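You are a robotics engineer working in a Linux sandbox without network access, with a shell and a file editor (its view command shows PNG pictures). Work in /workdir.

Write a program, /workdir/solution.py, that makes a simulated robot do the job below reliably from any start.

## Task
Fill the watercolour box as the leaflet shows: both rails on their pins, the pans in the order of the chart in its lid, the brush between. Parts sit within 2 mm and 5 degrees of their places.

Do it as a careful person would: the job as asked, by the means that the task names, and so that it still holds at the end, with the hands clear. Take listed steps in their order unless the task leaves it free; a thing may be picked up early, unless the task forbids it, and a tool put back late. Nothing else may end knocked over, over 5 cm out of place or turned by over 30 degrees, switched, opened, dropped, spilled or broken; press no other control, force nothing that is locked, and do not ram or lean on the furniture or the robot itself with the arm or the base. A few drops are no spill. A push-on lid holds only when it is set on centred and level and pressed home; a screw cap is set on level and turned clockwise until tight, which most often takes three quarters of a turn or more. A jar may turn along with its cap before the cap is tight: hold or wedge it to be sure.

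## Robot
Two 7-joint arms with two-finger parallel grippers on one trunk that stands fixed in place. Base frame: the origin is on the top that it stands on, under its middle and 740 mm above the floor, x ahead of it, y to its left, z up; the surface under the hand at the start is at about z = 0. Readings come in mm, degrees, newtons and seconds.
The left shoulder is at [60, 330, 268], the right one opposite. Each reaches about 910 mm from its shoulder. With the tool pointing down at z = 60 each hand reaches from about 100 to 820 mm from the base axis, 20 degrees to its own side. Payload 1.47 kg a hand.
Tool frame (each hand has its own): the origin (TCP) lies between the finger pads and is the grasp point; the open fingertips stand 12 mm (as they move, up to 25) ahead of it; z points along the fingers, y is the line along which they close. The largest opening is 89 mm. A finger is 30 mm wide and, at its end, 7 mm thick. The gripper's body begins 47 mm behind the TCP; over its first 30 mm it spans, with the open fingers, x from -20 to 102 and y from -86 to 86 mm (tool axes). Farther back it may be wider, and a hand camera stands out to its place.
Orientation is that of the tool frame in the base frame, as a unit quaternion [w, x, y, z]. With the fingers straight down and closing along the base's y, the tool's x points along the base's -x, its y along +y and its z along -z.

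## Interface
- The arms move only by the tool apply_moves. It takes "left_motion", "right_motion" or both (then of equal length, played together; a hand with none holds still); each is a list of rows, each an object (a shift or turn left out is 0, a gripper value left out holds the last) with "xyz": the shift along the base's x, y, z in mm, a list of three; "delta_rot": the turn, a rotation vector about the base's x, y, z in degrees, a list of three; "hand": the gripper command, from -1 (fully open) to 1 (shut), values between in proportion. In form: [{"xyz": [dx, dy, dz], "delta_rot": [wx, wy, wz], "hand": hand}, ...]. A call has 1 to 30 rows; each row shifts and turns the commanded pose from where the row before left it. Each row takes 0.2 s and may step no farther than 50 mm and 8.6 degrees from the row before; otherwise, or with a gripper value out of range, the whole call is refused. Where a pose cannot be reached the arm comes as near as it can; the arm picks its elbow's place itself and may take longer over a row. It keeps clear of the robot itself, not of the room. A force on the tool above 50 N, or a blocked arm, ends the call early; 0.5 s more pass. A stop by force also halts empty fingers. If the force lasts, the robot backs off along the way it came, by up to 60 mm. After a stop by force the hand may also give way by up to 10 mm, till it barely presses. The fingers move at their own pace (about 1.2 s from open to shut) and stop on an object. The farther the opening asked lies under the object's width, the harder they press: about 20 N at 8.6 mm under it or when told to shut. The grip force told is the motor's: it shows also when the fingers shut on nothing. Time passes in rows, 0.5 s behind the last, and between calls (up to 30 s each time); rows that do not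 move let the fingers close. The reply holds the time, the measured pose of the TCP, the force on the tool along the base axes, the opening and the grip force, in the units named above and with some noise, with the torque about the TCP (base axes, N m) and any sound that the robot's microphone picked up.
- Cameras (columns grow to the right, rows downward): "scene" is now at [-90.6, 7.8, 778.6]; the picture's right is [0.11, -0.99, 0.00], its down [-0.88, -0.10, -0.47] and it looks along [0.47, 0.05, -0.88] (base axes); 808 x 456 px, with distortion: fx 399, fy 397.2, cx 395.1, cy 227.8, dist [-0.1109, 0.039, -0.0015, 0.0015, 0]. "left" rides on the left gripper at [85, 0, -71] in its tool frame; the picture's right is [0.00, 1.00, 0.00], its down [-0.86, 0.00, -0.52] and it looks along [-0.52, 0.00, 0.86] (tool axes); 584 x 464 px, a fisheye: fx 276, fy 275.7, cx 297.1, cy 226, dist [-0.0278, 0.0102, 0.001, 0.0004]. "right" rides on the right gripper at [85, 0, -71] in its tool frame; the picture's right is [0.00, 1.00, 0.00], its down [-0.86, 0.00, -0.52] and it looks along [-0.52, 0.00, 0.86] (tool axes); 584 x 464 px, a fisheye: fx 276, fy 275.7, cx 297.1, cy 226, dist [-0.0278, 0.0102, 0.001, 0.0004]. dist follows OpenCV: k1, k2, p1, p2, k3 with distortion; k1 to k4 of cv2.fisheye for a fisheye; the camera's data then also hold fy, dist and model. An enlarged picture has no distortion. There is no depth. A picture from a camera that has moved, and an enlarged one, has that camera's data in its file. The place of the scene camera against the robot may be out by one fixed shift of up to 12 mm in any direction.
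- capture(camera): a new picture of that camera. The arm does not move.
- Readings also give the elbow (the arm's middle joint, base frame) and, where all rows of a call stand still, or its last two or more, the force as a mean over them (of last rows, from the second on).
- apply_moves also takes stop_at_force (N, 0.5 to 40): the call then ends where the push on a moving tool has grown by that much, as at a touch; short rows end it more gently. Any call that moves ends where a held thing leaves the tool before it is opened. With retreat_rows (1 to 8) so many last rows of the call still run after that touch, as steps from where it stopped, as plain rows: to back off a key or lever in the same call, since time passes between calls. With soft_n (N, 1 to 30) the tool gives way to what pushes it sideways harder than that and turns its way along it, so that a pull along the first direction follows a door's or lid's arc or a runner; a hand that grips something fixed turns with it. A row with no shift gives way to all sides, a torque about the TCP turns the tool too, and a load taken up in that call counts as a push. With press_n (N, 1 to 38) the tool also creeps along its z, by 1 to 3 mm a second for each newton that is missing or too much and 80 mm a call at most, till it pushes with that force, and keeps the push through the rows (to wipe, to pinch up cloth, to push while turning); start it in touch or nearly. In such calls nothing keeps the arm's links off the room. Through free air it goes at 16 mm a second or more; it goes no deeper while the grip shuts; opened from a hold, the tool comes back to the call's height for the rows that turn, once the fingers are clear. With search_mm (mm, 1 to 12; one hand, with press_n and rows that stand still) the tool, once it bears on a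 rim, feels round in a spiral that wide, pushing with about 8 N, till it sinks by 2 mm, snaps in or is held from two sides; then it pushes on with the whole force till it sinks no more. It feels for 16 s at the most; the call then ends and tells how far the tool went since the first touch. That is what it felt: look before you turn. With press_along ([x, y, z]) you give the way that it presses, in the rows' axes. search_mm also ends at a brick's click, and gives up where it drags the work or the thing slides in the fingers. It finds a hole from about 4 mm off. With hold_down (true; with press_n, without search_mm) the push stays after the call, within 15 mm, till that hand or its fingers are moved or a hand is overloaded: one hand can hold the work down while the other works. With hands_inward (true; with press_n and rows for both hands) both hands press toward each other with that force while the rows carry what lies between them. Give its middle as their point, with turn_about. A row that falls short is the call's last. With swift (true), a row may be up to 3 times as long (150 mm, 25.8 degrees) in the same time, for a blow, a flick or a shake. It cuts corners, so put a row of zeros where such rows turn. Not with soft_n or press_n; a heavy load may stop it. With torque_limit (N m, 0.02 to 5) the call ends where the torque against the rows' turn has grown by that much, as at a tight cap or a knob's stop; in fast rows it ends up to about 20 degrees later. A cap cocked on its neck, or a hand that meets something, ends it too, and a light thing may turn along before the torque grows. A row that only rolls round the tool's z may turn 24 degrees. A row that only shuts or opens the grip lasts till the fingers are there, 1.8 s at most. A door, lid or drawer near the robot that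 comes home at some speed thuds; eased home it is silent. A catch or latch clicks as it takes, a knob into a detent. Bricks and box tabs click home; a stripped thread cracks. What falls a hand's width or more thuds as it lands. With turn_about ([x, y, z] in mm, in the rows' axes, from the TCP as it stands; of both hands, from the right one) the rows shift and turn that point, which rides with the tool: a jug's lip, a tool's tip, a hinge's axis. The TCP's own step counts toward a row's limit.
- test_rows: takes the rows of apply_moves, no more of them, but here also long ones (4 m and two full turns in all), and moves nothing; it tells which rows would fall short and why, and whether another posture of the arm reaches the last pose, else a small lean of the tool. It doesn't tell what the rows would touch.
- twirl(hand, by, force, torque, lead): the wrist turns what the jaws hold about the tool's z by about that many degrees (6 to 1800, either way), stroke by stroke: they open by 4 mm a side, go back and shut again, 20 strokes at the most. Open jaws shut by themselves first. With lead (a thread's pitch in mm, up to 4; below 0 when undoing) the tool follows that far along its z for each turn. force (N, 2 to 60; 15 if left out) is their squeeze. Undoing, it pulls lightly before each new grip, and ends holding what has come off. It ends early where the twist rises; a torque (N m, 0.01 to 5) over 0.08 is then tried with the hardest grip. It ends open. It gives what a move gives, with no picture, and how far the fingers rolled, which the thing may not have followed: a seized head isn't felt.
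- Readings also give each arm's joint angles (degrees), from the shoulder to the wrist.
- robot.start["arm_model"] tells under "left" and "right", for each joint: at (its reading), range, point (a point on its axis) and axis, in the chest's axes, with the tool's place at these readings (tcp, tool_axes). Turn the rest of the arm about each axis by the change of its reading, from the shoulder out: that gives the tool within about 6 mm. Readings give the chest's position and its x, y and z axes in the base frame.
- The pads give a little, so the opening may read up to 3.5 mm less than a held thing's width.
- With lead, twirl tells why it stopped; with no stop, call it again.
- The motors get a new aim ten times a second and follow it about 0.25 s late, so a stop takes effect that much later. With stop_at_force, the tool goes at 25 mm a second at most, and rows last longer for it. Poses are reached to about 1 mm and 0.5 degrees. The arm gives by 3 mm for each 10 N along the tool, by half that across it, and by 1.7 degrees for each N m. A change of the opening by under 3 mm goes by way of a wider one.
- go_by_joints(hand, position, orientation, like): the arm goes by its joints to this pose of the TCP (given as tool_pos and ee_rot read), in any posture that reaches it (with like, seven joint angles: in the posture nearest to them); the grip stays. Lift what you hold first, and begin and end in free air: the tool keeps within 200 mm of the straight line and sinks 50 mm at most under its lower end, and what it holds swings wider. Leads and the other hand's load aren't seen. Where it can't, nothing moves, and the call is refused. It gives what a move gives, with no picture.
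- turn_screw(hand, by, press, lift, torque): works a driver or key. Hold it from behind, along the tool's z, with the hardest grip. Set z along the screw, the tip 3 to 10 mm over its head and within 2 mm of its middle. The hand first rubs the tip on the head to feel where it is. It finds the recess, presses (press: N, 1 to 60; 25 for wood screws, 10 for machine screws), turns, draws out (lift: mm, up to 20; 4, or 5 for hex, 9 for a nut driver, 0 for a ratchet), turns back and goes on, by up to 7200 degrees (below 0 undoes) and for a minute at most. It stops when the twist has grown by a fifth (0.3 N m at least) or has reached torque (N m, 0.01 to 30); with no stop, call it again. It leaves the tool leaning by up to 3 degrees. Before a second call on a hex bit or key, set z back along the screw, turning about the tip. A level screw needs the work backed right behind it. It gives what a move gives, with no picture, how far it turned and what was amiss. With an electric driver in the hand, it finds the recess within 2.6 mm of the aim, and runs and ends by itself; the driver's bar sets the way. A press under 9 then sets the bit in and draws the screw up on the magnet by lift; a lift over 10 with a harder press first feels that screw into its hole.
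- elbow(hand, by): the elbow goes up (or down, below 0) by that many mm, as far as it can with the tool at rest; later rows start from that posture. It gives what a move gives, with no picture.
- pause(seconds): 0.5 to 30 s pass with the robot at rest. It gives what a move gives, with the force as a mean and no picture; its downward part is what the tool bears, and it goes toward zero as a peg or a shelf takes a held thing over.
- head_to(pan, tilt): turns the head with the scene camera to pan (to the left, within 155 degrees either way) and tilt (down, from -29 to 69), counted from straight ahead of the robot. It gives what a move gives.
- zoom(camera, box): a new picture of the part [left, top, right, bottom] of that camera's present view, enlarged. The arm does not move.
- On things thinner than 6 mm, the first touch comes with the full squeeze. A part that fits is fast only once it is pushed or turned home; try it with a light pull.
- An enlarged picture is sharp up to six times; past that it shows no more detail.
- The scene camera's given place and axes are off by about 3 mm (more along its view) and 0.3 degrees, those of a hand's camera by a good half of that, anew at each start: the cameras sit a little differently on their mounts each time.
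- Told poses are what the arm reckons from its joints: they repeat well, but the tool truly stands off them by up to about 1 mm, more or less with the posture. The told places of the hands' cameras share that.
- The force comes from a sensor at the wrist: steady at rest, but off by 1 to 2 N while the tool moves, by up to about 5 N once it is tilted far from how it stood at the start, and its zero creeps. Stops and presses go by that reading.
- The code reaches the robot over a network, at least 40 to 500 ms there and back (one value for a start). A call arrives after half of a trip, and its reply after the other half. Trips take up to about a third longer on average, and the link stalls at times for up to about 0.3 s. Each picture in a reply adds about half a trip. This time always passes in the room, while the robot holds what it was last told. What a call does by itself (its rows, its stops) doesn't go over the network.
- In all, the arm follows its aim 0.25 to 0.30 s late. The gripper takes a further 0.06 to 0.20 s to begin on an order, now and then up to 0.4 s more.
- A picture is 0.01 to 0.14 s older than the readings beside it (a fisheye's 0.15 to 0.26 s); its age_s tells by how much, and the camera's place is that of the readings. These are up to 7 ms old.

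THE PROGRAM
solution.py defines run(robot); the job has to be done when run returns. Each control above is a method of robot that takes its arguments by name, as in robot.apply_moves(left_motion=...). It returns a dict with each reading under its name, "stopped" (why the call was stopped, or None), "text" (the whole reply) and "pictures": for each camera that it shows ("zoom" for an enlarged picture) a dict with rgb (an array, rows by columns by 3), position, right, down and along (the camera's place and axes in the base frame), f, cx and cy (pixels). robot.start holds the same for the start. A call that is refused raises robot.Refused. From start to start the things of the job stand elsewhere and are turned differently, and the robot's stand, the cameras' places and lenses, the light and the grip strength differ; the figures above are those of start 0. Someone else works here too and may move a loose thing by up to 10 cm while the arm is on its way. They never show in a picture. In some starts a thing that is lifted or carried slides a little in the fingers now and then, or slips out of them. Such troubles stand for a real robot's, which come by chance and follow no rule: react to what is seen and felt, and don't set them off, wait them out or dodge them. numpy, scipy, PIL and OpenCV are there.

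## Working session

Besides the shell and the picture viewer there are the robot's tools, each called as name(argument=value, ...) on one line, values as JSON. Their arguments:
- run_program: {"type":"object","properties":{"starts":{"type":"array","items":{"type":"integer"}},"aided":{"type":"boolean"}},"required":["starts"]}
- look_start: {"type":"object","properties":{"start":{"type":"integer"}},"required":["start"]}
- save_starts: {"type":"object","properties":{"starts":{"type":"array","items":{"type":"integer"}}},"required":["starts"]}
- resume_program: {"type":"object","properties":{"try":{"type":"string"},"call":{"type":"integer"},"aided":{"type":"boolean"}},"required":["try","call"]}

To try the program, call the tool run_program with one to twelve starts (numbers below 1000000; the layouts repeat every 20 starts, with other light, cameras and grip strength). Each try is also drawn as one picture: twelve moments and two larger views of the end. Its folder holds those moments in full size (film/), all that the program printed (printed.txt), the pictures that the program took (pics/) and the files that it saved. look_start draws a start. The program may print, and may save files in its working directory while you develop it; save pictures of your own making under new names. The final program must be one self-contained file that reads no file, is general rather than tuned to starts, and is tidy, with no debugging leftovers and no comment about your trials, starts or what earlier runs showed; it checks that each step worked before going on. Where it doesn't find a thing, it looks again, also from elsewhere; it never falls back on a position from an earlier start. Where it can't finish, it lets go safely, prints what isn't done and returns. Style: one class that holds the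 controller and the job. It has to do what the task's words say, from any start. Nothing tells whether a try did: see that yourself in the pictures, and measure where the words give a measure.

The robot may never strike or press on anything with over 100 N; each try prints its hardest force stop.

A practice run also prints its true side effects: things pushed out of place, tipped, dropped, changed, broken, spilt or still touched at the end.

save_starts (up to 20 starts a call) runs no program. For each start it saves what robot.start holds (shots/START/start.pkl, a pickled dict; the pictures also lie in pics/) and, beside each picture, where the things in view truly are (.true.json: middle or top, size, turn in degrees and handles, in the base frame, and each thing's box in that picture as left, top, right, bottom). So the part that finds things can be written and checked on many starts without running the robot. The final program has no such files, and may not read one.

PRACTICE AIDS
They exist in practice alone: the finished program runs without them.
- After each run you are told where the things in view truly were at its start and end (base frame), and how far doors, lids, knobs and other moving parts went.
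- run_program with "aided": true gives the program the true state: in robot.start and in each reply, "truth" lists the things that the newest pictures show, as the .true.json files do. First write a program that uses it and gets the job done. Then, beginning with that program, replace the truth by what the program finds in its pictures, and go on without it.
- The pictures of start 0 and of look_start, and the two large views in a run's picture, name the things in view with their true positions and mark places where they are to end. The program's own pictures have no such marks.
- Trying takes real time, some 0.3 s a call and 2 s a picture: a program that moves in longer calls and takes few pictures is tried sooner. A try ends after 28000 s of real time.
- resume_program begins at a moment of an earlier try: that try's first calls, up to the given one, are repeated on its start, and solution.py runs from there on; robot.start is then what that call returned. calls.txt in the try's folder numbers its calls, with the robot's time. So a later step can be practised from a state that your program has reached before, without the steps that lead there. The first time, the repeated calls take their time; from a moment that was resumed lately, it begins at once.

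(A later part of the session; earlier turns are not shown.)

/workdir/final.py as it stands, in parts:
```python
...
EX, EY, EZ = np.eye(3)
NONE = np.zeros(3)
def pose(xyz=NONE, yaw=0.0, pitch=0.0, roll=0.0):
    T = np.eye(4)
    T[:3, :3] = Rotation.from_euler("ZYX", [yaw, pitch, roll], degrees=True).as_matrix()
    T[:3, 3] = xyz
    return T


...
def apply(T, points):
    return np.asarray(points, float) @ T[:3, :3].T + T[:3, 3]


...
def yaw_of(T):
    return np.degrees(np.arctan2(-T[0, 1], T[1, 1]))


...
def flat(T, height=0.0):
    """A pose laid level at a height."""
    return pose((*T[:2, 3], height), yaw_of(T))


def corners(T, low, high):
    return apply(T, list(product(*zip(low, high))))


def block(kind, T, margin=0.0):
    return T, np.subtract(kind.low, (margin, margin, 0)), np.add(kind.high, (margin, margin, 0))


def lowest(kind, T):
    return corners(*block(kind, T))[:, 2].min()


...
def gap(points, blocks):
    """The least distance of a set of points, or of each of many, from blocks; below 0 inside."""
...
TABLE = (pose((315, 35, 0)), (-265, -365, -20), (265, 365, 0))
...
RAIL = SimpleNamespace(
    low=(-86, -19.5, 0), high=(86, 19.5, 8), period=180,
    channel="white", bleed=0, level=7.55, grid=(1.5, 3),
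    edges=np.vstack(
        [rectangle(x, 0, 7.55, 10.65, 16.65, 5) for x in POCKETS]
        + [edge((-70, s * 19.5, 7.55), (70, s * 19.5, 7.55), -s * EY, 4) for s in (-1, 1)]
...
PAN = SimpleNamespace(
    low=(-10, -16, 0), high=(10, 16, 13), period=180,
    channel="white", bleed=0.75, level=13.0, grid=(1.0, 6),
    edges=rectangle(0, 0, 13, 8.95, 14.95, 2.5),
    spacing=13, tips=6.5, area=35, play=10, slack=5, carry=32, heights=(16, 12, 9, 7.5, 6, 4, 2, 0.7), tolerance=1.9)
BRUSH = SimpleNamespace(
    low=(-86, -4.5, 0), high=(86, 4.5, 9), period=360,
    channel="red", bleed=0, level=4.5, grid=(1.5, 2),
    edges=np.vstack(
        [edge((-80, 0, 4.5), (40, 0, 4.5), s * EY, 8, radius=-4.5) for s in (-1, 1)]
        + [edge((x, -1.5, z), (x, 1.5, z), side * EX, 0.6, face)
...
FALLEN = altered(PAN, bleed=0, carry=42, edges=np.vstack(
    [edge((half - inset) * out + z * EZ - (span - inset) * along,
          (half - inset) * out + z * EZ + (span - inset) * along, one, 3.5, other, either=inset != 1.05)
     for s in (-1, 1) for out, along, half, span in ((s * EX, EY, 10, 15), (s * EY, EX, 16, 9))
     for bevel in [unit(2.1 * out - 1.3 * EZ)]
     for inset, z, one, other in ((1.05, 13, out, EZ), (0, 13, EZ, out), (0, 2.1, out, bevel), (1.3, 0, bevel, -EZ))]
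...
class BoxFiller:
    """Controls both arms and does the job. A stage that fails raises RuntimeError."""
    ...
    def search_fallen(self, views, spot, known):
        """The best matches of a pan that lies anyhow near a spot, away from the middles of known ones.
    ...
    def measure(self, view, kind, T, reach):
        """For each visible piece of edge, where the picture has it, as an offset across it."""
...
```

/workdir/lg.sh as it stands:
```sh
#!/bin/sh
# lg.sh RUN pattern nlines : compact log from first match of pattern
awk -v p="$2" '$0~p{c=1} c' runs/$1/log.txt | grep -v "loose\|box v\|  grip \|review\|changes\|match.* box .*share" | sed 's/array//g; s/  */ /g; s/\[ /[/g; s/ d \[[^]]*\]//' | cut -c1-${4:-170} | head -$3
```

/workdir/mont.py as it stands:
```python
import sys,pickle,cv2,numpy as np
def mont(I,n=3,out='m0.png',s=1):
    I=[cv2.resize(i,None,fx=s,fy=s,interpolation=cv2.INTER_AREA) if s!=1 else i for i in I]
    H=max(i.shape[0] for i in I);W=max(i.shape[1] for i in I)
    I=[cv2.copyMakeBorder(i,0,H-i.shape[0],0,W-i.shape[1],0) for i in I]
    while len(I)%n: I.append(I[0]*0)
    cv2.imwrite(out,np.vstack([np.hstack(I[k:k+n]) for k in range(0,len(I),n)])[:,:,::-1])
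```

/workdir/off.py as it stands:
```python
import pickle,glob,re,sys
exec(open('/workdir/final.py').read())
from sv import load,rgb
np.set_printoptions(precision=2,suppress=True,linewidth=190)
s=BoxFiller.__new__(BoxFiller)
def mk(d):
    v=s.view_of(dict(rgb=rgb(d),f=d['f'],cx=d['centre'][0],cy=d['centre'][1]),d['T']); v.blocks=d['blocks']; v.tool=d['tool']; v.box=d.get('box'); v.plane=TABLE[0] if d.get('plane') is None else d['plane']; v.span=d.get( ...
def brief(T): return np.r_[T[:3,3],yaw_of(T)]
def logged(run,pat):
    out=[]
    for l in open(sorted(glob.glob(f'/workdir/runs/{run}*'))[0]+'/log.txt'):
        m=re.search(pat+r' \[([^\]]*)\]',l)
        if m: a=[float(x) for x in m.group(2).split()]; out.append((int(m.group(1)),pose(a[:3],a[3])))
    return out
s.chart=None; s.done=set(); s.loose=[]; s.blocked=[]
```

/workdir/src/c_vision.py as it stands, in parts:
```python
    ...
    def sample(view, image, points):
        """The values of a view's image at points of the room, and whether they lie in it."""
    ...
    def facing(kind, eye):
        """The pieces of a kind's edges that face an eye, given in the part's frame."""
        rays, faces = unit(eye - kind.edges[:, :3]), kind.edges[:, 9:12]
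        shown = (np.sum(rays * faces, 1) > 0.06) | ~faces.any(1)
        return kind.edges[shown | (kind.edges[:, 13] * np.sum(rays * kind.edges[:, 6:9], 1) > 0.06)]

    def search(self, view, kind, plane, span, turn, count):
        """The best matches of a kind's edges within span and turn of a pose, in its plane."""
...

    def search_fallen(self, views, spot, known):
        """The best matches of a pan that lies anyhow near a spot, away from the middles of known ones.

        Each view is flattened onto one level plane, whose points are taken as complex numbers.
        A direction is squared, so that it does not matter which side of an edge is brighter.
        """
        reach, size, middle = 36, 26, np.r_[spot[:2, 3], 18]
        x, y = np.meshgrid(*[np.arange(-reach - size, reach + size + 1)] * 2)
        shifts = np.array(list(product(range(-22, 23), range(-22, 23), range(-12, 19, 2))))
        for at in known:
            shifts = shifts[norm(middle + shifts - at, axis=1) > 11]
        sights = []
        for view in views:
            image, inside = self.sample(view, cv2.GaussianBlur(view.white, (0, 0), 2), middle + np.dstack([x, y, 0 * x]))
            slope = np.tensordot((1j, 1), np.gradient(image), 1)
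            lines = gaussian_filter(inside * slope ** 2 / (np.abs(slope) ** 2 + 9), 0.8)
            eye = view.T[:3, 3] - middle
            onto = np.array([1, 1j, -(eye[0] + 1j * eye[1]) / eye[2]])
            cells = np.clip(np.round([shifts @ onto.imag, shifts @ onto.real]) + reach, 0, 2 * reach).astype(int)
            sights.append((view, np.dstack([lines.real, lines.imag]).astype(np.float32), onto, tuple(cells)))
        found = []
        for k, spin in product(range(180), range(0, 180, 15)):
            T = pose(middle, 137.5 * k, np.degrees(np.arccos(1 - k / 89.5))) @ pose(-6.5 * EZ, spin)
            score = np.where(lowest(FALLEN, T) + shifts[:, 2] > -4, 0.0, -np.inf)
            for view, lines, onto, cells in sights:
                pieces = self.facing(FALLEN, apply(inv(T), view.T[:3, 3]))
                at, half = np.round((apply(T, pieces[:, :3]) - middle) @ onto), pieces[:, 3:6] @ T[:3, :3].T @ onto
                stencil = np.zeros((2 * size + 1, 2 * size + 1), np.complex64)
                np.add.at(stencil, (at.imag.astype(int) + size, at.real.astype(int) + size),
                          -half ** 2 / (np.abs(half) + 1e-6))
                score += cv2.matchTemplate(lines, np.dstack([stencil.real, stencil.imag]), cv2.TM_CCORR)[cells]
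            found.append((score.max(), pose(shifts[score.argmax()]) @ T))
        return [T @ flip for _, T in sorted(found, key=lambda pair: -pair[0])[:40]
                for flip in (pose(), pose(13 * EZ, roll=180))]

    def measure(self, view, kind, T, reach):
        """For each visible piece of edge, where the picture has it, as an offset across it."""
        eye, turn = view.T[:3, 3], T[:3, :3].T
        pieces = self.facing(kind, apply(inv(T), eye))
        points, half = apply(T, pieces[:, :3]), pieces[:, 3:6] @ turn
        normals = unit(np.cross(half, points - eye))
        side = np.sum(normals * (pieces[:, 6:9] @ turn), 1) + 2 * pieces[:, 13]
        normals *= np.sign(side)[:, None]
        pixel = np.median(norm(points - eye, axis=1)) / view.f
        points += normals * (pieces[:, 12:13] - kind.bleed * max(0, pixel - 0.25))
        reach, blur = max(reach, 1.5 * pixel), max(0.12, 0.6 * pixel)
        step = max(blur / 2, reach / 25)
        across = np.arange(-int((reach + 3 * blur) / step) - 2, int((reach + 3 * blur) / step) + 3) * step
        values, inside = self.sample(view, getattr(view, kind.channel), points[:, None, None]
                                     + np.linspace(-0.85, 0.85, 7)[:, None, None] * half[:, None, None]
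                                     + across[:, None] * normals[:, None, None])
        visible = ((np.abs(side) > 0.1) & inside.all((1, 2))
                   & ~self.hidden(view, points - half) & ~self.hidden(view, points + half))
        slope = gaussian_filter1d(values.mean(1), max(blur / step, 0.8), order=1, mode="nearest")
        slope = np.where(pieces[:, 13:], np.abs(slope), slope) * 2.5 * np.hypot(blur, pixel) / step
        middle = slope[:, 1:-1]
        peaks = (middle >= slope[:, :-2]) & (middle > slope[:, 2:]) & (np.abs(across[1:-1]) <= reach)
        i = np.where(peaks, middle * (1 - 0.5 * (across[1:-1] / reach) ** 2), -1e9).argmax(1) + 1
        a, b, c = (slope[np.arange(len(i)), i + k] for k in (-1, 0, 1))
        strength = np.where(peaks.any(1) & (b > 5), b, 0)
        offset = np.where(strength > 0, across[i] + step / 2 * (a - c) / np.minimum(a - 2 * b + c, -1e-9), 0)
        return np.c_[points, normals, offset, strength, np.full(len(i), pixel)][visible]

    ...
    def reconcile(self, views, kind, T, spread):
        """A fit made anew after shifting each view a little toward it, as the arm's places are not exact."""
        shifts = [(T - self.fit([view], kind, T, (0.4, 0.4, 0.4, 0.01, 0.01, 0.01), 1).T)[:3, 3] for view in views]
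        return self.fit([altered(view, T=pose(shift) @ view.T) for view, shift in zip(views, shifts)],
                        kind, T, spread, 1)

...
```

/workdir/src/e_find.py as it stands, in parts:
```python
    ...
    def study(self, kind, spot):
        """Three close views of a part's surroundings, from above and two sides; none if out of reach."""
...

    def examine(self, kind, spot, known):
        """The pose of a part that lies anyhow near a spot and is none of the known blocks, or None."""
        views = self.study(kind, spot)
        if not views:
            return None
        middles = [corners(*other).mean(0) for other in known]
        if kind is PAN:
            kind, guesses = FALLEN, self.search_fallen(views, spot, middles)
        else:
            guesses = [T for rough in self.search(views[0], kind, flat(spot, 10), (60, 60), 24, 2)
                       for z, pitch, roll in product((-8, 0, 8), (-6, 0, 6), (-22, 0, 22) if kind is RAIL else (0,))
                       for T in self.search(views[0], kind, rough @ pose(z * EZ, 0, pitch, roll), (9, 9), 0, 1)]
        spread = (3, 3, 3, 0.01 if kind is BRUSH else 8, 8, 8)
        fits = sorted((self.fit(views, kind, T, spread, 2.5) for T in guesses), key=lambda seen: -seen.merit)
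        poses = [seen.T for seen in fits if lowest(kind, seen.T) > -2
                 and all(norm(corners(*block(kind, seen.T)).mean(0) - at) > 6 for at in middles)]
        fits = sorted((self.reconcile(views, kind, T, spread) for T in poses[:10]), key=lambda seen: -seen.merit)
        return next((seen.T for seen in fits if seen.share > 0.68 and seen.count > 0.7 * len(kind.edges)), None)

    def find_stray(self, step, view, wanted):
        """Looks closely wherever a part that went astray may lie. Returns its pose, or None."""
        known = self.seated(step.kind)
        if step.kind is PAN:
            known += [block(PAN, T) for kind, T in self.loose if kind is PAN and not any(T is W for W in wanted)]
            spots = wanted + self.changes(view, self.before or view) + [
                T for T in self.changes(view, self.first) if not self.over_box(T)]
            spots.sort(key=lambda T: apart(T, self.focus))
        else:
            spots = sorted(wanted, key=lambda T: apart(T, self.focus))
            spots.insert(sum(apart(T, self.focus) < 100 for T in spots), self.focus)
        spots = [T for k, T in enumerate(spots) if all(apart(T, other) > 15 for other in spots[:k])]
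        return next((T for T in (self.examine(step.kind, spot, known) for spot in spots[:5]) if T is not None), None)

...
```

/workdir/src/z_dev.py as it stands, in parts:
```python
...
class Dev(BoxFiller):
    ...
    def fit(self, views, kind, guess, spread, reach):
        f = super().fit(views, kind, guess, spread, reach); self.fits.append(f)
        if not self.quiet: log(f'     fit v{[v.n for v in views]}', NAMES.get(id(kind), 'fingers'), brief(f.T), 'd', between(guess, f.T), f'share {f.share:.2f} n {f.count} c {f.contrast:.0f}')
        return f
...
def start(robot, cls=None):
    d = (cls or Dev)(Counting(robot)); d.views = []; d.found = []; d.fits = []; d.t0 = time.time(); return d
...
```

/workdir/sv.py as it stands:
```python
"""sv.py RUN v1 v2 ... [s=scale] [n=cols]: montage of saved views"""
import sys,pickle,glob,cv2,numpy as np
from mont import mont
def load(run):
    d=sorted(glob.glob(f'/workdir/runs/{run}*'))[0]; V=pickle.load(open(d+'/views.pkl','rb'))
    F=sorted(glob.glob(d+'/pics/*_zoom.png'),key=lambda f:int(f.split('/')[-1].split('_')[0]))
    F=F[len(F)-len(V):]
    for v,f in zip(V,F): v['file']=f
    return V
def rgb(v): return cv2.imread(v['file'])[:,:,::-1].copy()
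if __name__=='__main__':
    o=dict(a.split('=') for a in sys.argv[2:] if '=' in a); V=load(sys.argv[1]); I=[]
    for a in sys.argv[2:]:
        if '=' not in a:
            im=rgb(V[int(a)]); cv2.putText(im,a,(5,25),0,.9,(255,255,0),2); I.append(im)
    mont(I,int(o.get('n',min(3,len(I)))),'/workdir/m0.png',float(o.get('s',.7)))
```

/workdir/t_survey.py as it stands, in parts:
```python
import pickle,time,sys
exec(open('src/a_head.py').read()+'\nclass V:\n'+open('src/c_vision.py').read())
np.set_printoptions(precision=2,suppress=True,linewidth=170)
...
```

```bash
cd /workdir; cat > t9.py <<'E'
from off import *
import time
V=load('029_start9'); F=pickle.load(open('runs/029_start9/found.pkl','rb'))
true=[f for f in F if f[0][0]==145][0][2]; print(true)
for n in (101,):
    vs=[mk(V[i]) for i in (n,n+1,n+2)]
    known=[b for b in vs[0].blocks if np.allclose(b[2],PAN.high)]
    mid=[corners(*b).mean(0) for b in known]
    G=s.search_fallen(vs,pose((267.5,49.5,0)),mid)
    for T in G[::2]:
        f=s.fit(vs,FALLEN,T,(3,3,3,8,8,8),2.5)
        print(apply(T,6.5*EZ),'y',T[:3,1],'z',T[:3,2],'%.2f %d'%(f.share,f.count))
    f=s.fit(vs,FALLEN,true,(3,3,3,8,8,8),2.5); print(f.T)
    I=[]
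    for v in vs:
        im=v.rgb.astype(np.uint8).copy()
        rows=s.measure(v,FALLEN,f.T,.6)
        q=apply(inv(v.T),rows[:,:3]); u=q[:,:2]/q[:,2:]*v.f+v.centre
        for p,r in zip(u,rows): cv2.circle(im,tuple(int(x) for x in p),3,(0,255,0) if r[7]>0 else (255,0,0),-1)
        I.append(im)
    from mont import mont
    mont(I,3,'m0.png',.8)
E
python3 t9.py | sed 's/np.int64//g'
```

```text
[[  0.01   0.09   1.   253.76]
 [  0.    -1.     0.09  42.1 ]
 [  1.     0.    -0.01  13.96]
 [  0.     0.     0.     1.  ]]
[289.5  51.5  24. ] y [-0.99  0.07  0.12] z [0.14 0.46 0.88] 0.46 77
[289.5  51.5  24. ] y [0.95 0.15 0.27] z [-0.31  0.44  0.84] 0.39 66
[289.5  52.5  24. ] y [-0.96  0.02  0.29] z [ 0.28 -0.18  0.94] 0.33 62
[263.5  41.5  14. ] y [ 0.17 -0.97  0.15] z [-0.59  0.03  0.81] 0.28 63
[264.5  42.5  20. ] y [ 0.1  -0.92  0.37] z [-0.72  0.19  0.66] 0.33 73
[262.5  40.5  14. ] y [ 0.08 -0.97  0.22] z [-0.4   0.17  0.9 ] 0.39 85
[261.5  40.5  14. ] y [ 0.04 -0.97  0.22] z [ 0.4  -0.18 -0.9 ] 0.34 62
[261.5  40.5  12. ] y [ 0.04 -0.99  0.11] z [-0.11  0.1   0.99] 0.37 80
[289.5  51.5  24. ] y [-0.9   0.17  0.4 ] z [0.44 0.37 0.82] 0.33 58
[285.5  50.5  22. ] y [-1.  0.  0.] z [0. 0. 1.] 0.42 77
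[288.5  49.5  24. ] y [ 0.99 -0.01  0.13] z [ 0.11 -0.49 -0.87] 0.42 68
[289.5  52.5  24. ] y [0.94 0.17 0.3 ] z [-0.29 -0.05  0.96] 0.38 68
[286.5  51.5  24. ] y [1.   0.02 0.09] z [-0.09  0.35  0.93] 0.48 81
[287.5  51.5  24. ] y [0.99 0.05 0.11] z [-0.11  0.1   0.99] 0.43 81
[286.5  52.5  24. ] y [ 1.    0.09 -0.  ] z [ 0.02 -0.21  0.98] 0.45 78
[288.5  48.5  24. ] y [0.98 0.03 0.22] z [-0.14  0.82  0.55] 0.33 53
[261.5  41.5  12. ] y [ 0.17 -0.98 -0.  ] z [-0.29 -0.05  0.96] 0.28 64
[289.5  71.5  26. ] y [-0.98  0.    0.2 ] z [0.13 0.75 0.64] 0.35 77
[287.5  50.5  24. ] y [0.99 0.06 0.15] z [ 0.16 -0.25 -0.96] 0.38 56
[261.5  39.5  12. ] y [ 0.14 -0.97  0.18] z [0.16 0.2  0.97] 0.30 59
[260.5  39.5  14. ] y [-0.11 -0.97  0.22] z [0.16 0.2  0.97] 0.37 80
[288.5  50.5  24. ] y [-0.92 -0.06  0.4 ] z [0.39 0.14 0.91] 0.38 70
[287.5  49.5  24. ] y [-1.   -0.04  0.  ] z [-0.03  0.62  0.79] 0.40 73
[262.5  41.5  18. ] y [ 0.01 -0.89  0.47] z [-0.31  0.44  0.84] 0.32 72
[263.5  41.5  12. ] y [-0.11  0.98  0.18] z [-0.66 -0.21  0.72] 0.35 79
[265.5  41.5  14. ] y [ 0.09 -1.    0.  ] z [-0.81 -0.07  0.58] 0.32 76
[287.5  71.5  24. ] y [-0.93  0.12  0.34] z [0.34 0.59 0.73] 0.36 64
[289.5  51.5  24. ] y [-0.98 -0.11  0.18] z [0.16 0.2  0.97] 0.32 59
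[262.5  40.5  12. ] y [-0.04 -1.    0.  ] z [-0.59  0.03  0.81] 0.37 81
[261.5  39.5  14. ] y [-0.02 -0.94  0.35] z [-0.09  0.35  0.93] 0.34 68
[263.5  41.5  18. ] y [ 0.03 -0.89  0.46] z [-0.54  0.38  0.75] 0.34 74
[264.5  40.5  14. ] y [-0.08 -0.98  0.19] z [-0.72  0.19  0.66] 0.33 79
[289.5  51.5  24. ] y [-0.99  0.11  0.1 ] z [-0.13 -0.36 -0.92] 0.42 71
[261.5  40.5  14. ] y [ 0.02 -0.97  0.26] z [ 0.16 -0.25 -0.96] 0.40 81
[289.5  51.5  24. ] y [0.84 0.27 0.46] z [-0.54  0.38  0.75] 0.36 60
[288.5  49.5  24. ] y [0.91 0.09 0.41] z [ 0.41 -0.41 -0.81] 0.55 78
[260.5  40.5  14. ] y [-0.01 -0.89  0.46] z [0.14 0.46 0.88] 0.30 61
[289.5  51.5  24. ] y [-0.95 -0.01  0.32] z [-0.32  0.09 -0.94] 0.43 63
[288.5  48.5  24. ] y [-1.    0.04  0.  ] z [0.04 0.91 0.41] 0.38 59
[289.5  53.5  24. ] y [-0.97  0.04  0.23] z [ 0.19 -0.42  0.89] 0.32 58
[[  0.01   0.09   1.   253.84]
 [  0.    -1.     0.09  42.02]
 [  1.    -0.    -0.01  14.  ]
 [  0.     0.     0.     1.  ]]
```

View /workdir/m0.png

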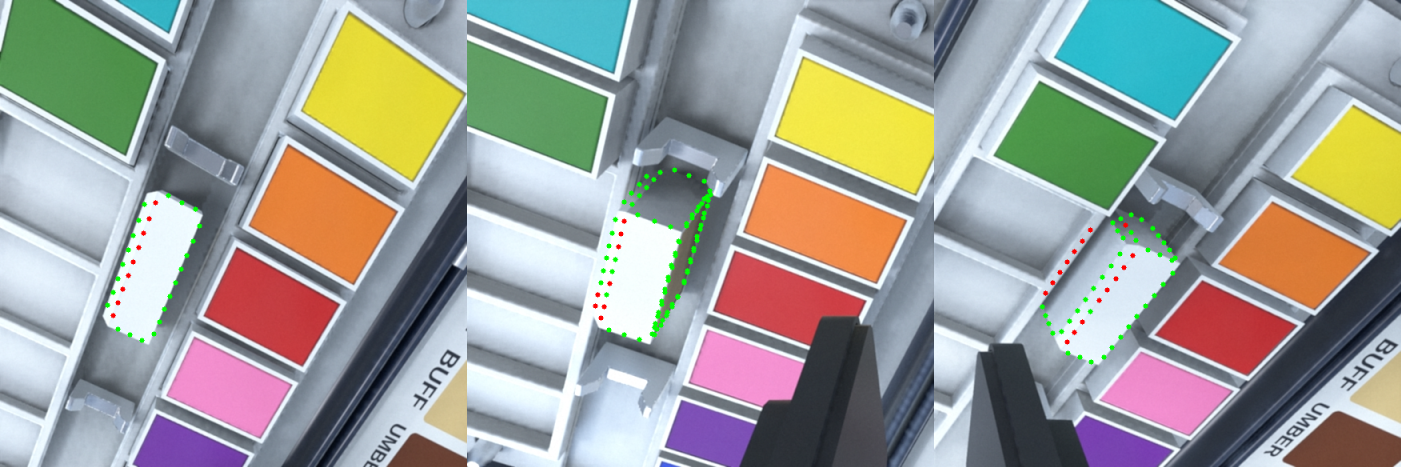

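```bash
cd /workdir; cp -r src src_v2; python3 - <<'E'
import re
p='src/c_vision.py'; s=open(p).read()
a=s.index('    def search_fallen'); b=s.index('    def measure')
new='''    def search_fallen(self, views, spot, known):
        """The best matches of a pan near a spot, lying on a face or anyhow, and apart from known blocks.

        Each view is flattened onto one level plane, whose points are taken as complex numbers.
        A direction is squared, so that it does not matter which side of an edge is brighter.
        """
        reach, size, middle = 36, 26, np.r_[spot[:2, 3], 20]
        x, y = np.meshgrid(*[np.arange(-reach - size, reach + size + 1)] * 2)
        grid = middle + np.dstack([x, y, 0 * x])
        shifts = np.array(list(product(range(-22, 23), range(-22, 23), range(-14, 17, 2))))
        shifts = shifts[gap(middle + shifts[:, None], known + [TABLE]) > 4.5]
        free = np.ones(x.shape)
        for T, low, high in known:
            if T[2, 3] + high[2] > 18:
                free *= np.abs(gap(grid[:, :, None], [(T, low, np.add(high, 50 * EZ))]) + 0.5) > 1.5
        sights = []
        for view in views:
            image, inside = self.sample(view, cv2.GaussianBlur(view.white, (0, 0), 2), grid)
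            slope = np.tensordot((1j, 1), np.gradient(image), 1)
            lines = gaussian_filter(free * inside * slope ** 2 / (np.abs(slope) ** 2 + 9), 0.8)
            eye = view.T[:3, 3] - middle
            onto = np.array([1, 1j, -(eye[0] + 1j * eye[1]) / eye[2]])
            cells = np.clip(np.round([shifts @ onto.imag, shifts @ onto.real]) + reach, 0, 2 * reach).astype(int)
            sights.append((view, np.dstack([lines.real, lines.imag]).astype(np.float32), onto, tuple(cells)))

        def best(turn):
            T = pose(middle) @ turn @ pose(-6.5 * EZ)
            score = np.where(lowest(FALLEN, T) + shifts[:, 2] > -4, 0.0, -np.inf)
            for view, lines, onto, cells in sights:
                pieces = self.facing(FALLEN, apply(inv(T), view.T[:3, 3]))
                at, half = np.round((apply(T, pieces[:, :3]) - middle) @ onto), pieces[:, 3:6] @ T[:3, :3].T @ onto
                stencil = np.zeros((2 * size + 1, 2 * size + 1), np.complex64)
                np.add.at(stencil, (at.imag.astype(int) + size, at.real.astype(int) + size),
                          -half ** 2 / (np.abs(half) + 1e-6))
                score += cv2.matchTemplate(lines, np.dstack([stencil.real, stencil.imag]), cv2.TM_CCORR)[cells]
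            return score.max(), pose(shifts[score.argmax()]) @ T

        families = [([pose(yaw=yaw) @ rest for yaw in range(0, 360, 7)], 3)
                    for rest in (pose(), pose(roll=180), pose(pitch=90), pose(roll=90))]
        families.append(([pose(NONE, 137.5 * k, np.degrees(np.arccos(1 - k / 89.5))) @ pose(yaw=spin)
                          for k, spin in product(range(180), range(0, 180, 15))], 36))
        return [T @ flip for turns, count in families
                for _, T in sorted(map(best, turns), key=lambda pair: -pair[0])[:count]
                for flip in (pose(), pose(13 * EZ, roll=180))]

'''
open(p,'w').write(s[:a]+new+s[b:])
p='src/e_find.py'; s=open(p).read()
a=s.index('    def examine'); b=s.index('    def find_stray')
new='''    def search_leaning(self, view, kind, spot):
        """The best matches of a rail or the brush that lies near a spot, at any height and slant."""
        roughs = (self.search(view, kind, flat(spot, 10), (22, 22), 24, 2)
                  + self.search(view, kind, flat(spot, 10), (60, 60), 24, 4))
        return [T for rough, z, pitch, roll in product(roughs, (-8, 0, 8), (-6, 0, 6), (-22, 0, 22))
                if kind is RAIL or roll == 0
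                for T in self.search(view, kind, rough @ pose(z * EZ, 0, pitch, roll), (9, 9), 0, 1)]

    def examine(self, kind, spot, known):
        """The pose of a part that lies anyhow near a spot and is none of the known blocks, or None."""
        views = self.study(kind, spot)
        if not views:
            return None
        if kind is PAN:
            kind, guesses = FALLEN, self.search_fallen(views, spot, known)
        else:
            guesses = self.search_leaning(views[0], kind, spot)
        spread = (3, 3, 3, 0.01 if kind is BRUSH else 8, 8, 8)
        fits = sorted((self.fit(views, kind, T, spread, 2.5) for T in guesses), key=lambda seen: -seen.merit)
        poses = [seen.T for seen in fits if lowest(kind, seen.T) > -2
                 and gap([corners(*block(kind, seen.T)).mean(0)], known) > 1]
        fits = sorted((self.reconcile(views, kind, T, spread) for T in poses[:10]), key=lambda seen: -seen.merit)
        return next((seen.T for seen in fits if seen.share > 0.68 and seen.count > 0.7 * len(kind.edges)), None)

'''
open(p,'w').write(s[:a]+new+s[b:])
E
./mk.sh x_drop.py
cat > te.py <<'E'
"""te.py: examine offline on cases"""
from off import *
from multiprocessing import Pool
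import time
def ex(c):
    run,n,spot,kind,extra,true=c; kind=globals()[kind]
    V=load(run); vs=[mk(V[i]) for i in range(n,n+3)]
    known=[b for b in vs[0].blocks if np.allclose(b[2],PAN.high)] if kind is PAN else []
    known=known+extra
    s.study=lambda *a: vs; R=[]
    def rec(*a):
        f=BoxFiller.reconcile(s,*a); R.append(f); return f
    s.reconcile=rec
    t=time.time(); T=s.examine(kind,spot,known); R.sort(key=lambda f:-f.merit)
    return f"{run} {n} true {true} -> "+('None' if T is None else f"{corners(*block(kind,T)).mean(0)} yaw {yaw_of(T):.0f} tilt {np.degrees(np.arccos(T[2,2])):.0f}")+f" {[(round(float(f.share),2),f.count) for f in R[:3]]} {time.time()-t:.0f}s"
def go(C):
    with Pool(2) as p:
        for l in p.imap(ex,C): print(l,flush=True)
if __name__=='__main__':
    r2=[block(RAIL,pose((297,35.5,4),-86.8))]; r13=[block(RAIL,pose((293,83,4),-90))]
    go([('029_start9',n,pose((267.5,49.5,0)),'PAN',[],(261,42,14)) for n in (101,112,123,134,163,196)]
     +[('029_start2',22,pose((250,22.4,32),-87),'RAIL',r2,(243,22,20,-83,21)),('029_start2',29,pose((297.9,12.7,3),-86.6),'RAIL',r2,(239,21,18,-82,15)),
       ('029_start13',22,pose((248.7,94,32),-90),'RAIL',r13,(237,93,18,-94,16)),('029_start13',29,pose((294,58,3),-90),'RAIL',r13,(237,93,18,-94,16))])
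E
python3 te.py
```

```text
1110 ../final.py
029_start9 101 true (261, 42, 14) -> [260.3   42.56  13.97] yaw -175 tilt 91 [(0.76, 136), (0.76, 135), (0.76, 135)] 15s
029_start9 112 true (261, 42, 14) -> [260.28  42.57  13.67] yaw 5 tilt 91 [(0.77, 138), (0.77, 138), (0.77, 138)] 14s
029_start9 123 true (261, 42, 14) -> [260.19  42.68  13.81] yaw 5 tilt 91 [(0.84, 150), (0.84, 150), (0.84, 150)] 15s
029_start9 134 true (261, 42, 14) -> [260.44  42.44  13.96] yaw -175 tilt 91 [(0.75, 134), (0.75, 133), (0.75, 133)] 14s
029_start9 163 true (261, 42, 14) -> [260.    41.87  14.1 ] yaw -176 tilt 91 [(0.8, 144), (0.79, 141), (0.79, 141)] 15s
029_start9 196 true (261, 42, 14) -> [260.02  42.4   13.71] yaw -176 tilt 90 [(0.84, 150), (0.8, 142), (0.8, 142)] 14s
029_start2 22 true (243, 22, 20, -83, 21) -> [241.43  22.19  19.91] yaw -82 tilt 21 [(0.97, 526), (0.97, 526), (0.97, 526)] 9s
029_start2 29 true (239, 21, 18, -82, 15) -> None [(0.52, 296), (0.52, 296), (0.5, 274)] 10s
029_start13 22 true (237, 93, 18, -94, 16) -> [237.15  91.41  17.99] yaw -95 tilt 16 [(0.9, 506), (0.9, 504), (0.9, 504)] 9s
029_start13 29 true (237, 93, 18, -94, 16) -> None [(0.45, 234), (0.45, 234), (0.4, 231)] 9s
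```

```bash
cd /workdir; cat > te2.py <<'E'
from te import *
C=pickle.load(open('ts.pkl','rb'))
def ex2(c):
    global mk
    import te
    def mk2(d):
        v=mk(d); v.blocks=v.blocks+c['extra']; return v
    te.mk=mk2
    t=c['true']
    return ex((c['run'],c['n'][0],c['spot'],'PAN',[],None if t is None else (apply(t,6.5*EZ).round(1).tolist(),round(np.degrees(np.arccos(t[2,2]))))))
with Pool(2) as p:
    for l in p.imap(ex2,C): print(l,flush=True)
E
cp final.py final_te.py; (python3 te2.py > te2.out 2>&1 &) ; sleep 3; ./lg.sh 029_start0 "DROP rail" 40 220
```

```text
 DROP rail 1 at [-1. 33. 5. 0.] call 42
 TROUBLE 43 dropped on purpose
== done 0 last trouble call 43 t 78
 TRUTH pan rail [350 71 15 -101 22]
 examine [343.66 72.94 32.24 -100.39] views [10, 11, 12] -> (([347.59, 71.05, 11.66, -101.06]), 22.5) [(0.86, 479), (0.86, 478), (0.86, 475)]
 TROUBLE 60 no hand reaches rail 1
== done 0 last trouble call 60 t 124
 examine [343.66 72.94 32.24 -100.39] views [15, 16, 17] -> (([347.9 , 70.97, 11.27, -101.04]), 22.4) [(0.84, 466), (0.84, 466), (0.84, 465)]
 TROUBLE 74 no hand reaches rail 1
== done 0 last trouble call 74 t 168
 examine [343.66 72.94 32.24 -100.39] views [20, 21, 22] -> (([347.74, 70.97, 11.68, -101.09]), 22.6) [(0.79, 441), (0.79, 435), (0.66, 373)]
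 TROUBLE 88 no hand reaches rail 1
== done 0 last trouble call 88 t 203
 examine [343.66 72.94 32.24 -100.39] views [25, 26, 27] -> (([347.82, 70.98, 11.56, -101.06]), 22.6) [(0.88, 489), (0.88, 488), (0.88, 487)]
 TROUBLE 102 no hand reaches rail 1
== done 0 last trouble call 102 t 241
 examine [343.66 72.94 32.24 -100.39] views [30, 31, 32] -> (([347.69, 70.92, 11.44, -101.04]), 22.5) [(0.82, 455), (0.82, 455), (0.82, 454)]
 TROUBLE 116 no hand reaches rail 1
== done 0 last trouble call 116 t 277
 examine [343.66 72.94 32.24 -100.39] views [35, 36, 37] -> (([347.79, 70.86, 11.55, -101.06]), 22.5) [(0.87, 483), (0.87, 482), (0.87, 482)]
 TROUBLE 130 no hand reaches rail 1
== done 0 last trouble call 130 t 320
 examine [343.66 72.94 32.24 -100.39] views [40, 41, 42] -> (([347.67, 70.85, 11.87, -101.1 ]), 22.5) [(0.82, 457), (0.82, 456), (0.82, 455)]
 TROUBLE 144 no hand reaches rail 1
== done 0 last trouble call 144 t 370
 examine [343.66 72.94 32.24 -100.39] views [45, 46, 47] -> (([347.54, 70.87, 11.46, -101.05]), 22.4) [(0.84, 466), (0.84, 466), (0.84, 466)]
 TROUBLE 158 no hand reaches rail 1
== done 0 last trouble call 158 t 413
 examine [343.66 72.94 32.24 -100.39] views [50, 51, 52] -> (([347.68, 70.92, 11.22, -101.02]), 22.5) [(0.83, 458), (0.83, 458), (0.66, 371)]
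 TROUBLE 172 no hand reaches rail 1
```

```bash
cd /workdir; grep -n "DROP\|plan\|TROUBLE\|TRUTH" runs/029_start4/log.txt | sed 's/array//g; s/  */ /g' | cut -c1-230 | tail -26 | head -14; echo;  grep -n "DROP\|plan\|TROUBLE\|TRUTH\|FAILED" runs/029_start14/log.txt | sed 's/array//g; s/  */ /g' | cut -c1-230 | tail -22
```

```text
436: TRUTH beige pa [210 39 14 -68 0]
441: plan pan 10 right final cost 24 w 32+10 4s u0 [ 243.7 -110.97 0. -105.3 ] tilt 0.0 grip [283. 50. 31. 25. -0. 0.] goal [217. 17. 7. -68.] 0.0 [379. 65. 38. 47. -0. -0.]
447: DROP pan 10 at [ 59. -29. 16. -13.] call 857
449: TROUBLE 858 dropped on purpose
451: TRUTH brown pa [237 -27 19 -81 0]
460: plan pan 10 left RELOCATE cost 95 w 20+10 13s u0 [236.84 -27.2 12.17 -81.09] tilt 0.1 grip [ 399. -64. 46. -107. 0. 0.] goal [ 250. -120. 0. -68.] 0.0 [488. -67. 34. -91. -0. 0.]
469: TRUTH brown pa [ 251 -119 7 -68 0]
473: plan pan 10 right final cost 22 w 32+10 4s u0 [ 249.43 -119.82 0. -68.14] tilt 0.0 grip [281. 47. 31. 65. -0. -0.] goal [218. 18. 7. -68.] 0.0 [379. 65. 38. 47. -0. -0.]
488: TRUTH brown pa [219 18 14 -68 0]
493: plan pan 11 left final cost 40 w 32+10 5s u0 [228.19 184.27 0. 83.62] tilt 0.0 grip [213. -37. 31. 121. -0. 0.] goal [226. -5. 7. -68.] 0.0 [392. -64. 38. -4. -0. -0.]
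499: DROP pan 11 at [ 19. -35. 8. 4.] call 962
501: TROUBLE 963 dropped on purpose
503: TRUTH grey pai [237 -22 18 -47 164]
512: plan pan 11 right RELOCATE cost 294 w 32+10 16s u0 [236.25 -24.55 24.84 130.79] tilt 163.4 grip [ 388. 82. 48. -138. 32. -12.] goal [ 262. -115. 13. -158.] 105.0 [425. 39. 32. -17. -30. 0.]

436: TRUTH beige pa [239 67 14 -86 0]
441: plan pan 10 right final cost 27 w 32+10 4s u6 [ 167.67 -84.02 0. -168.31] tilt 0.0 grip [267. 67. 31. -55. -0. 0.] goal [240. 44. 7. -85.] 0.0 [412. 64. 38. 31. -0. 0.]
456: TRUTH brown pa [241 43 14 95 0]
461: plan pan 11 left RELOCATE cost 140 w 20+10 7s u6 [117.62 247.61 0. 50.18] tilt 0.0 grip [235. -46. 35. 6. -30. 0.] goal [310. 240. 0. 5.] 0.0 [346. -41. 35. -44. -30. 0.]
470: TRUTH grey pai [ 310 239 7 -175 0]
474: plan pan 11 right final cost 28 w 32+10 4s u6 [ 310.03 239.69 0. -175.19] tilt 0.0 grip [614. 68. 31. -63. -0. 0.] goal [242. 20. 7. -85.] 0.0 [380. 61. 38. 34. -0. 0.]
489: TRUTH grey pai [243 20 14 -85 0]
494: plan pan 12 right final cost 27 w 32+10 4s u6 [ 319.65 -217.28 0. -179.97] tilt 0.0 grip [278. 24. 31. -24. 0. 0.] goal [243. -3. 7. -85.] 0.0 [371. 60. 38. 35. -0. 0.]
500: DROP pan 12 at [ 90. -17. 11. -14.] call 997
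502: TROUBLE 998 dropped on purpose
504: TRUTH black pa [252 -80 7 -83 180]
512: plan pan 12 left RELOCATE cost 283 w 32+10 14s u6 [251.58 -81.2 12.79 -83.49] tilt 179.8 grip [281. -53. 33. -31. 45. 0.] goal [ 251. -113. 13. -85.] 105.0 [616. -71. 32. -14. -30. 0.]
515: match v158 fallen FAILED [252. -81.01 13.96 -83.49] [(0.45, 30)]
516: TROUBLE 1021 a thing is no longer where it was seen
525: plan pan 12 left RELOCATE cost 283 w 32+10 14s u6 [251.61 -81.41 12.85 96.48] tilt 179.8 grip [282. -53. 34. -31. 45. 0.] goal [ 251. -113. 13. 95.] 105.0 [616. -71. 32. -14. -30. -0.]
527: match v163 fallen FAILED [251.61 -81.41 12.85 96.48] [(0.37, 25)]
528: TROUBLE 1043 a thing is no longer where it was seen
537: plan pan 12 left RELOCATE cost 282 w 32+10 14s u6 [251.57 -81.25 13.04 96.5 ] tilt 179.9 grip [281. -53. 34. -31. 45. 0.] goal [ 251. -113. 13. 95.] 105.0 [616. -71. 32. -14. -30. 0.]
539: match v168 fallen FAILED [251.57 -81.25 13.04 96.5 ] [(0.4, 27)]
540: TROUBLE 1065 a thing is no longer where it was seen
549: plan pan 12 left RELOCATE cost 283 w 32+10 17s u6 [251.66 -81.11 12.93 -83.49] tilt 179.8 grip [281. -53. 34. -31. 45. 0.] goal [ 251. -113. 13. -85.] 105.0 [616. -71. 32. -14. -30. 0.]
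555: TROUBLE 1099 the left arm fell short
```

```bash
cd /workdir; grep -n "DROP\|plan\|TROUBLE\|TRUTH" runs/029_start4/log.txt | sed 's/array//g; s/  */ /g' | cut -c1-230 | tail -12; python3 sv.py 029_start14 157 158 163 168 s=0.5 n=4; cat te2.out
```

```text
521: TRUTH grey pai [ 257 -116 10 -158 90]
529: plan pan 11 left RELOCATE cost 198 w 13+10 22s u3 [ 262.99 -114.71 10.31 -157.86] tilt 89.8 grip [489. -66. 40. -2. -0. 0.] goal [ 276. -118. 10. -158.] 90.0 [497. -65. 40. -3. -0. 0.]
538: TRUTH grey pai [ 270 -119 10 -158 90]
546: plan pan 11 left RELOCATE cost 199 w 13+10 19s u6 [ 275.53 -117.42 10.16 -158.17] tilt 89.8 grip [497. -65. 40. -3. -0. 0.] goal [ 276. -118. 10. -158.] 90.0 [497. -65. 40. -3. -0. 0.]
562: plan pan 11 left RELOCATE cost 199 w 13+10 16s u9 [ 275.82 -117.37 9.93 -158.06] tilt 89.5 grip [497. -65. 40. -3. -0. 0.] goal [ 276. -118. 10. -158.] 90.0 [497. -65. 40. -3. -0. -0.]
578: plan pan 11 left RELOCATE cost 199 w 13+10 14s u12 [ 275.47 -117.69 10.02 -158.04] tilt 89.8 grip [497. -65. 40. -3. -0. 0.] goal [ 276. -118. 10. -158.] 90.0 [497. -65. 40. -3. -0. 0.]
594: plan pan 11 left RELOCATE cost 198 w 13+10 12s u15 [ 275.4 -117.36 10.28 -158.4 ] tilt 89.5 grip [497. -65. 40. -4. -0. 0.] goal [ 276. -118. 10. -158.] 90.0 [497. -65. 40. -3. -0. -0.]
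610: plan pan 11 left RELOCATE cost 198 w 13+10 13s u18 [ 275.45 -117.95 10.34 -158.22] tilt 89.8 grip [497. -65. 40. -3. -0. 0.] goal [ 276. -118. 10. -158.] 90.0 [497. -65. 40. -3. -0. 0.]
626: plan pan 11 left RELOCATE cost 199 w 13+10 13s u21 [ 275.82 -117.71 9.72 -158.6 ] tilt 89.5 grip [497. -65. 40. -4. -0. 1.] goal [ 276. -118. 10. -158.] 90.0 [497. -65. 40. -3. -0. 0.]
642: plan pan 11 left RELOCATE cost 198 w 13+10 14s u24 [ 275.28 -117.46 10.22 -158.23] tilt 89.8 grip [497. -65. 40. -3. -0. 0.] goal [ 276. -118. 10. -158.] 90.0 [497. -65. 40. -3. -0. -0.]
658: plan pan 11 left RELOCATE cost 198 w 13+10 13s u27 [ 275.09 -117.41 10.28 21.84] tilt 89.8 grip [497. -65. 40. -3. -0. 0.] goal [ 276. -118. 10. 22.] 90.0 [497. -65. 40. -3. -0. 0.]
674: plan pan 11 left RELOCATE cost 199 w 13+10 13s u30 [ 276.28 -117.88 10.04 -158.04] tilt 89.6 grip [498. -65. 40. -3. -0. 0.] goal [ 276. -118. 10. -158.] 90.0 [497. -65. 40. -3. -0. -0.]
023 3 true ([303.6, 213.3, 6.1], 180) -> [303.63 213.3    6.07] yaw -87 tilt 180 [(0.91, 160), (0.91, 160), (0.91, 160)] 13s
023 6 true ([214.0, 131.6, 6.4], 179) -> [214.05 131.6    6.36] yaw 59 tilt 180 [(0.89, 156), (0.89, 156), (0.89, 156)] 14s
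023 9 true ([213.9, 33.7, 16.0], 90) -> [213.83  33.65  15.96] yaw -21 tilt 90 [(0.96, 144), (0.96, 144), (0.96, 144)] 13s
023 12 true ([326.0, -68.8, 6.7], 180) -> [325.97 -68.82   6.65] yaw 77 tilt 180 [(0.88, 148), (0.88, 148), (0.88, 148)] 13s
```

View /workdir/m0.png

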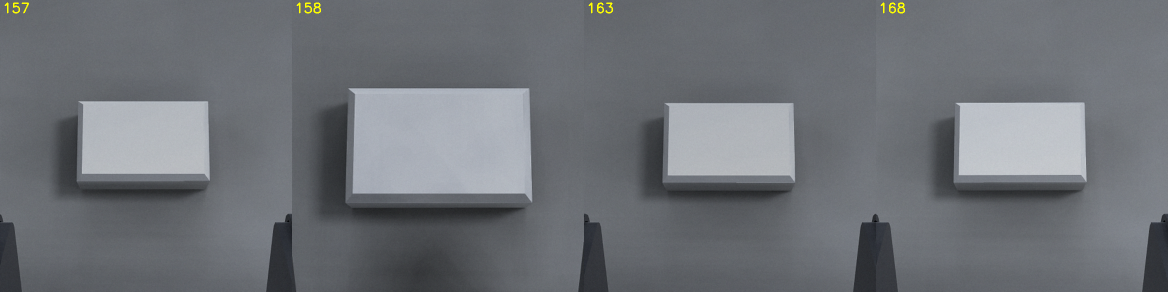

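```bash
cd /workdir; cat > t14.py <<'E'
from off import *
V=load('029_start14'); F=pickle.load(open('runs/029_start14/found.pkl','rb'))
for n,m in ((154,158),(160,163),(165,168)):
    T=[f for f in F if f[0][0]==n or f[0][0]==n-1 or f[0][0]==n+1][0][2]; v=mk(V[m])
    for sp in ((3,3,1,.2,.2,3),(3,3,.3,.2,.2,3)):
        R=[]
        for dx,dy in product((0,-1.5,1.5),repeat=2):
            f=s.fit([v],FALLEN,pose((dx,dy,0))@T,sp,2.5); R.append((round(float(f.share),2),(f.T-T)[:3,3].round(1).tolist()))
        print(m,R[0],max(R))
E
python3 t14.py; python3 - <<'E'
import pickle,numpy as np
np.set_printoptions(precision=1,suppress=True)
import glob
S=pickle.load(open(sorted(glob.glob('/workdir/shots/*/start.pkl'))[0],'rb'))
m=S['arm_model']['left']
print(m)
E
```

```text
158 (0.46, [0.2, -1.6, -4.3]) (0.93, [0.6, 0.4, 0.8])
158 (0.4, [0.3, -0.3, 0.1]) (0.91, [0.6, 0.3, 0.4])
163 (0.37, [0.1, -1.9, -2.0]) (0.85, [0.3, 0.5, 0.9])
163 (0.85, [0.3, 0.4, 0.4]) (0.85, [0.3, 0.4, 0.4])
168 (0.4, [0.1, -1.9, -1.8]) (0.85, [0.3, 0.4, 0.8])
168 (0.85, [0.3, 0.4, 0.4]) (0.85, [0.3, 0.4, 0.4])
{'at': [-84.97, -21.93, 62.79, 122.03, 20.68, 69.75, 148.46], 'range': [[-175.0, 175.0], [-116.0, 118.0], [-175.0, 175.0], [-3.0, 181.0], [-175.0, 175.0], [-95.0, 178.0], [-175.0, 175.0]], 'point': [[60.0, 330.0, 0.0], [60.0, 330.0, 0.0], [50.4, 221.0, 271.8], [98.9, 239.1, 280.8], [408.6, 396.4, 229.9], [408.6, 396.4, 229.9], [473.3, 436.1, 132.8]], 'axis': [[0.0, 0.0, -1.0], [-0.9961, 0.0877, 0.0], [0.0328, 0.3721, -0.9276], [-0.3832, 0.8619, 0.3322], [-0.8, -0.4894, 0.3471], [-0.5215, 0.8532, 0.001], [0.0015, -0.0003, 1.0]], 'slides': [False, False, False, False, False, False, False], 'tcp': [473.1, 436.1, -17.0], 'tool_axes': [[-1.0, 0.0018, 0.0015], [0.0018, 1.0, 0.0003], [-0.0015, 0.0003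, -1.0]]}
```

```bash
cd /workdir; ls runs/029_start14 | head; grep -n "^1099\|^1098\|^1100\|^1097" runs/029_start14/calls.txt | cut -c1-600; grep "test_rows" runs/029_start4/calls.txt | tail -5 | cut -c1-400; cat runs/029_start14/printed.txt | tail -20; cat te2.out | tail -n +5
```

```text
calls.txt
film
film.png
found.pkl
log.txt
pics
printed.txt
solution.py
views.pkl
1097:1097 1892.4 s apply_moves
1098:1098 1894.1 s apply_moves
1099:1099 1897.2 s apply_moves
1100:1100 1898.5 s apply_moves
1438 2375.7 s test_rows
1450 2410.0 s test_rows
1451 2410.1 s test_rows
1452 2410.2 s test_rows
1453 2410.2 s test_rows
Trouble: a thing is no longer where it was seen
Trouble: the left arm fell short
 T)))
    ~~~~~~~~~~~~~^^^^^^^^^^^^^^^^^^^^^^^^^^^^^^^^^^^^^^^^^^^^^^^^^^^^^^^^^^^^^^^^^^^^^^^^^^^^^^^^^^
  File "solution.py", line 955, in set_down
    self.descend(hand, T @ inv(hand.load.grasp), (24, 18, 14, 11, 8, 6, 4, 2, 0.5))
    ~~~~~~~~~~~~^^^^^^^^^^^^^^^^^^^^^^^^^^^^^^^^^^^^^^^^^^^^^^^^^^^^^^^^^^^^^^^^^^^
  File "solution.py", line 1175, in descend
    self.forces = []; h = super().descend(hand, goal, heights); F = self.forces
                          ~~~~~~~~~~~~~~~^^^^^^^^^^^^^^^^^^^^^
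  File "solution.py", line 484, in descend
    force = self.move(hand, pose(trim) @ stage, guard=8)
  File "solution.py", line 1179, in move
    f = super().move(*a, **k); self.forces = self.forces[-12:] + [f]; return f
  File "solution.py", line 458, in move
    return np.array(reply[hand.name + "_mean force"])
                    ~~~~~^^^^^^^^^^^^^^^^^^^^^^^^^^^
KeyError: 'left_mean force'

calls 1102 real 2145 done 13
023 15 true ([248.5, 0.3, 17.8], 33) -> [248.53   0.27  18.08] yaw -112 tilt 35 [(0.96, 221), (0.96, 221), (0.96, 221)] 14s
023 18 true ([329.9, 75.0, 18.5], 180) -> [329.93  74.96  18.56] yaw 87 tilt 180 [(0.85, 153), (0.85, 153), (0.85, 153)] 13s
023 21 true ([306.6, 71.5, 13.9], 90) -> [330.6   75.07  18.6 ] yaw 87 tilt 180 [(0.94, 152), (0.94, 152), (0.94, 152)] 14s
023 24 true ([380.7, 23.6, 16.9], 27) -> [380.65  23.6   16.94] yaw 77 tilt 27 [(0.99, 208), (0.99, 208), (0.99, 208)] 13s
024 3 true ([269.3, -51.1, 16.2], 41) -> [269.32 -51.06  16.25] yaw -74 tilt 41 [(0.92, 239), (0.92, 239), (0.92, 239)] 14s
024 6 true ([266.9, 15.8, 18.3], 0) -> [266.94  15.8   18.34] yaw -93 tilt 0 [(0.96, 200), (0.96, 200), (0.96, 200)] 13s
024 9 true ([178.5, 8.8, 9.5], 90) -> [178.53   8.81   9.56] yaw -177 tilt 90 [(0.83, 138), (0.83, 138), (0.83, 138)] 13s
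024 12 true ([235.0, 140.8, 6.4], 1) -> [234.97 140.79   6.44] yaw -87 tilt 1 [(0.98, 203), (0.98, 203), (0.97, 201)] 14s
024 15 true ([324.6, -4.4, 17.4], 31) -> [324.59  -4.39  17.42] yaw 3 tilt 31 [(0.97, 194), (0.97, 194), (0.97, 194)] 13s
024 18 true ([234.7, 64.5, 18.3], 19) -> [234.54  64.68  17.95] yaw 105 tilt 17 [(0.94, 205), (0.93, 204), (0.93, 203)] 14s
024 21 true ([293.6, 42.4, 19.8], 90) -> [293.62  42.43  19.84] yaw -86 tilt 90 [(0.87, 154), (0.87, 154), (0.87, 154)] 14s
024 24 true ([225.0, -51.6, 16.5], 25) -> [225.06 -51.56  16.52] yaw -92 tilt 25 [(0.88, 193), (0.88, 193), (0.88, 193)] 15s
025 3 true ([275.3, -48.8, 10.1], 90) -> [275.3  -48.81  10.14] yaw -113 tilt 90 [(0.91, 188), (0.91, 188), (0.91, 188)] 14s
```

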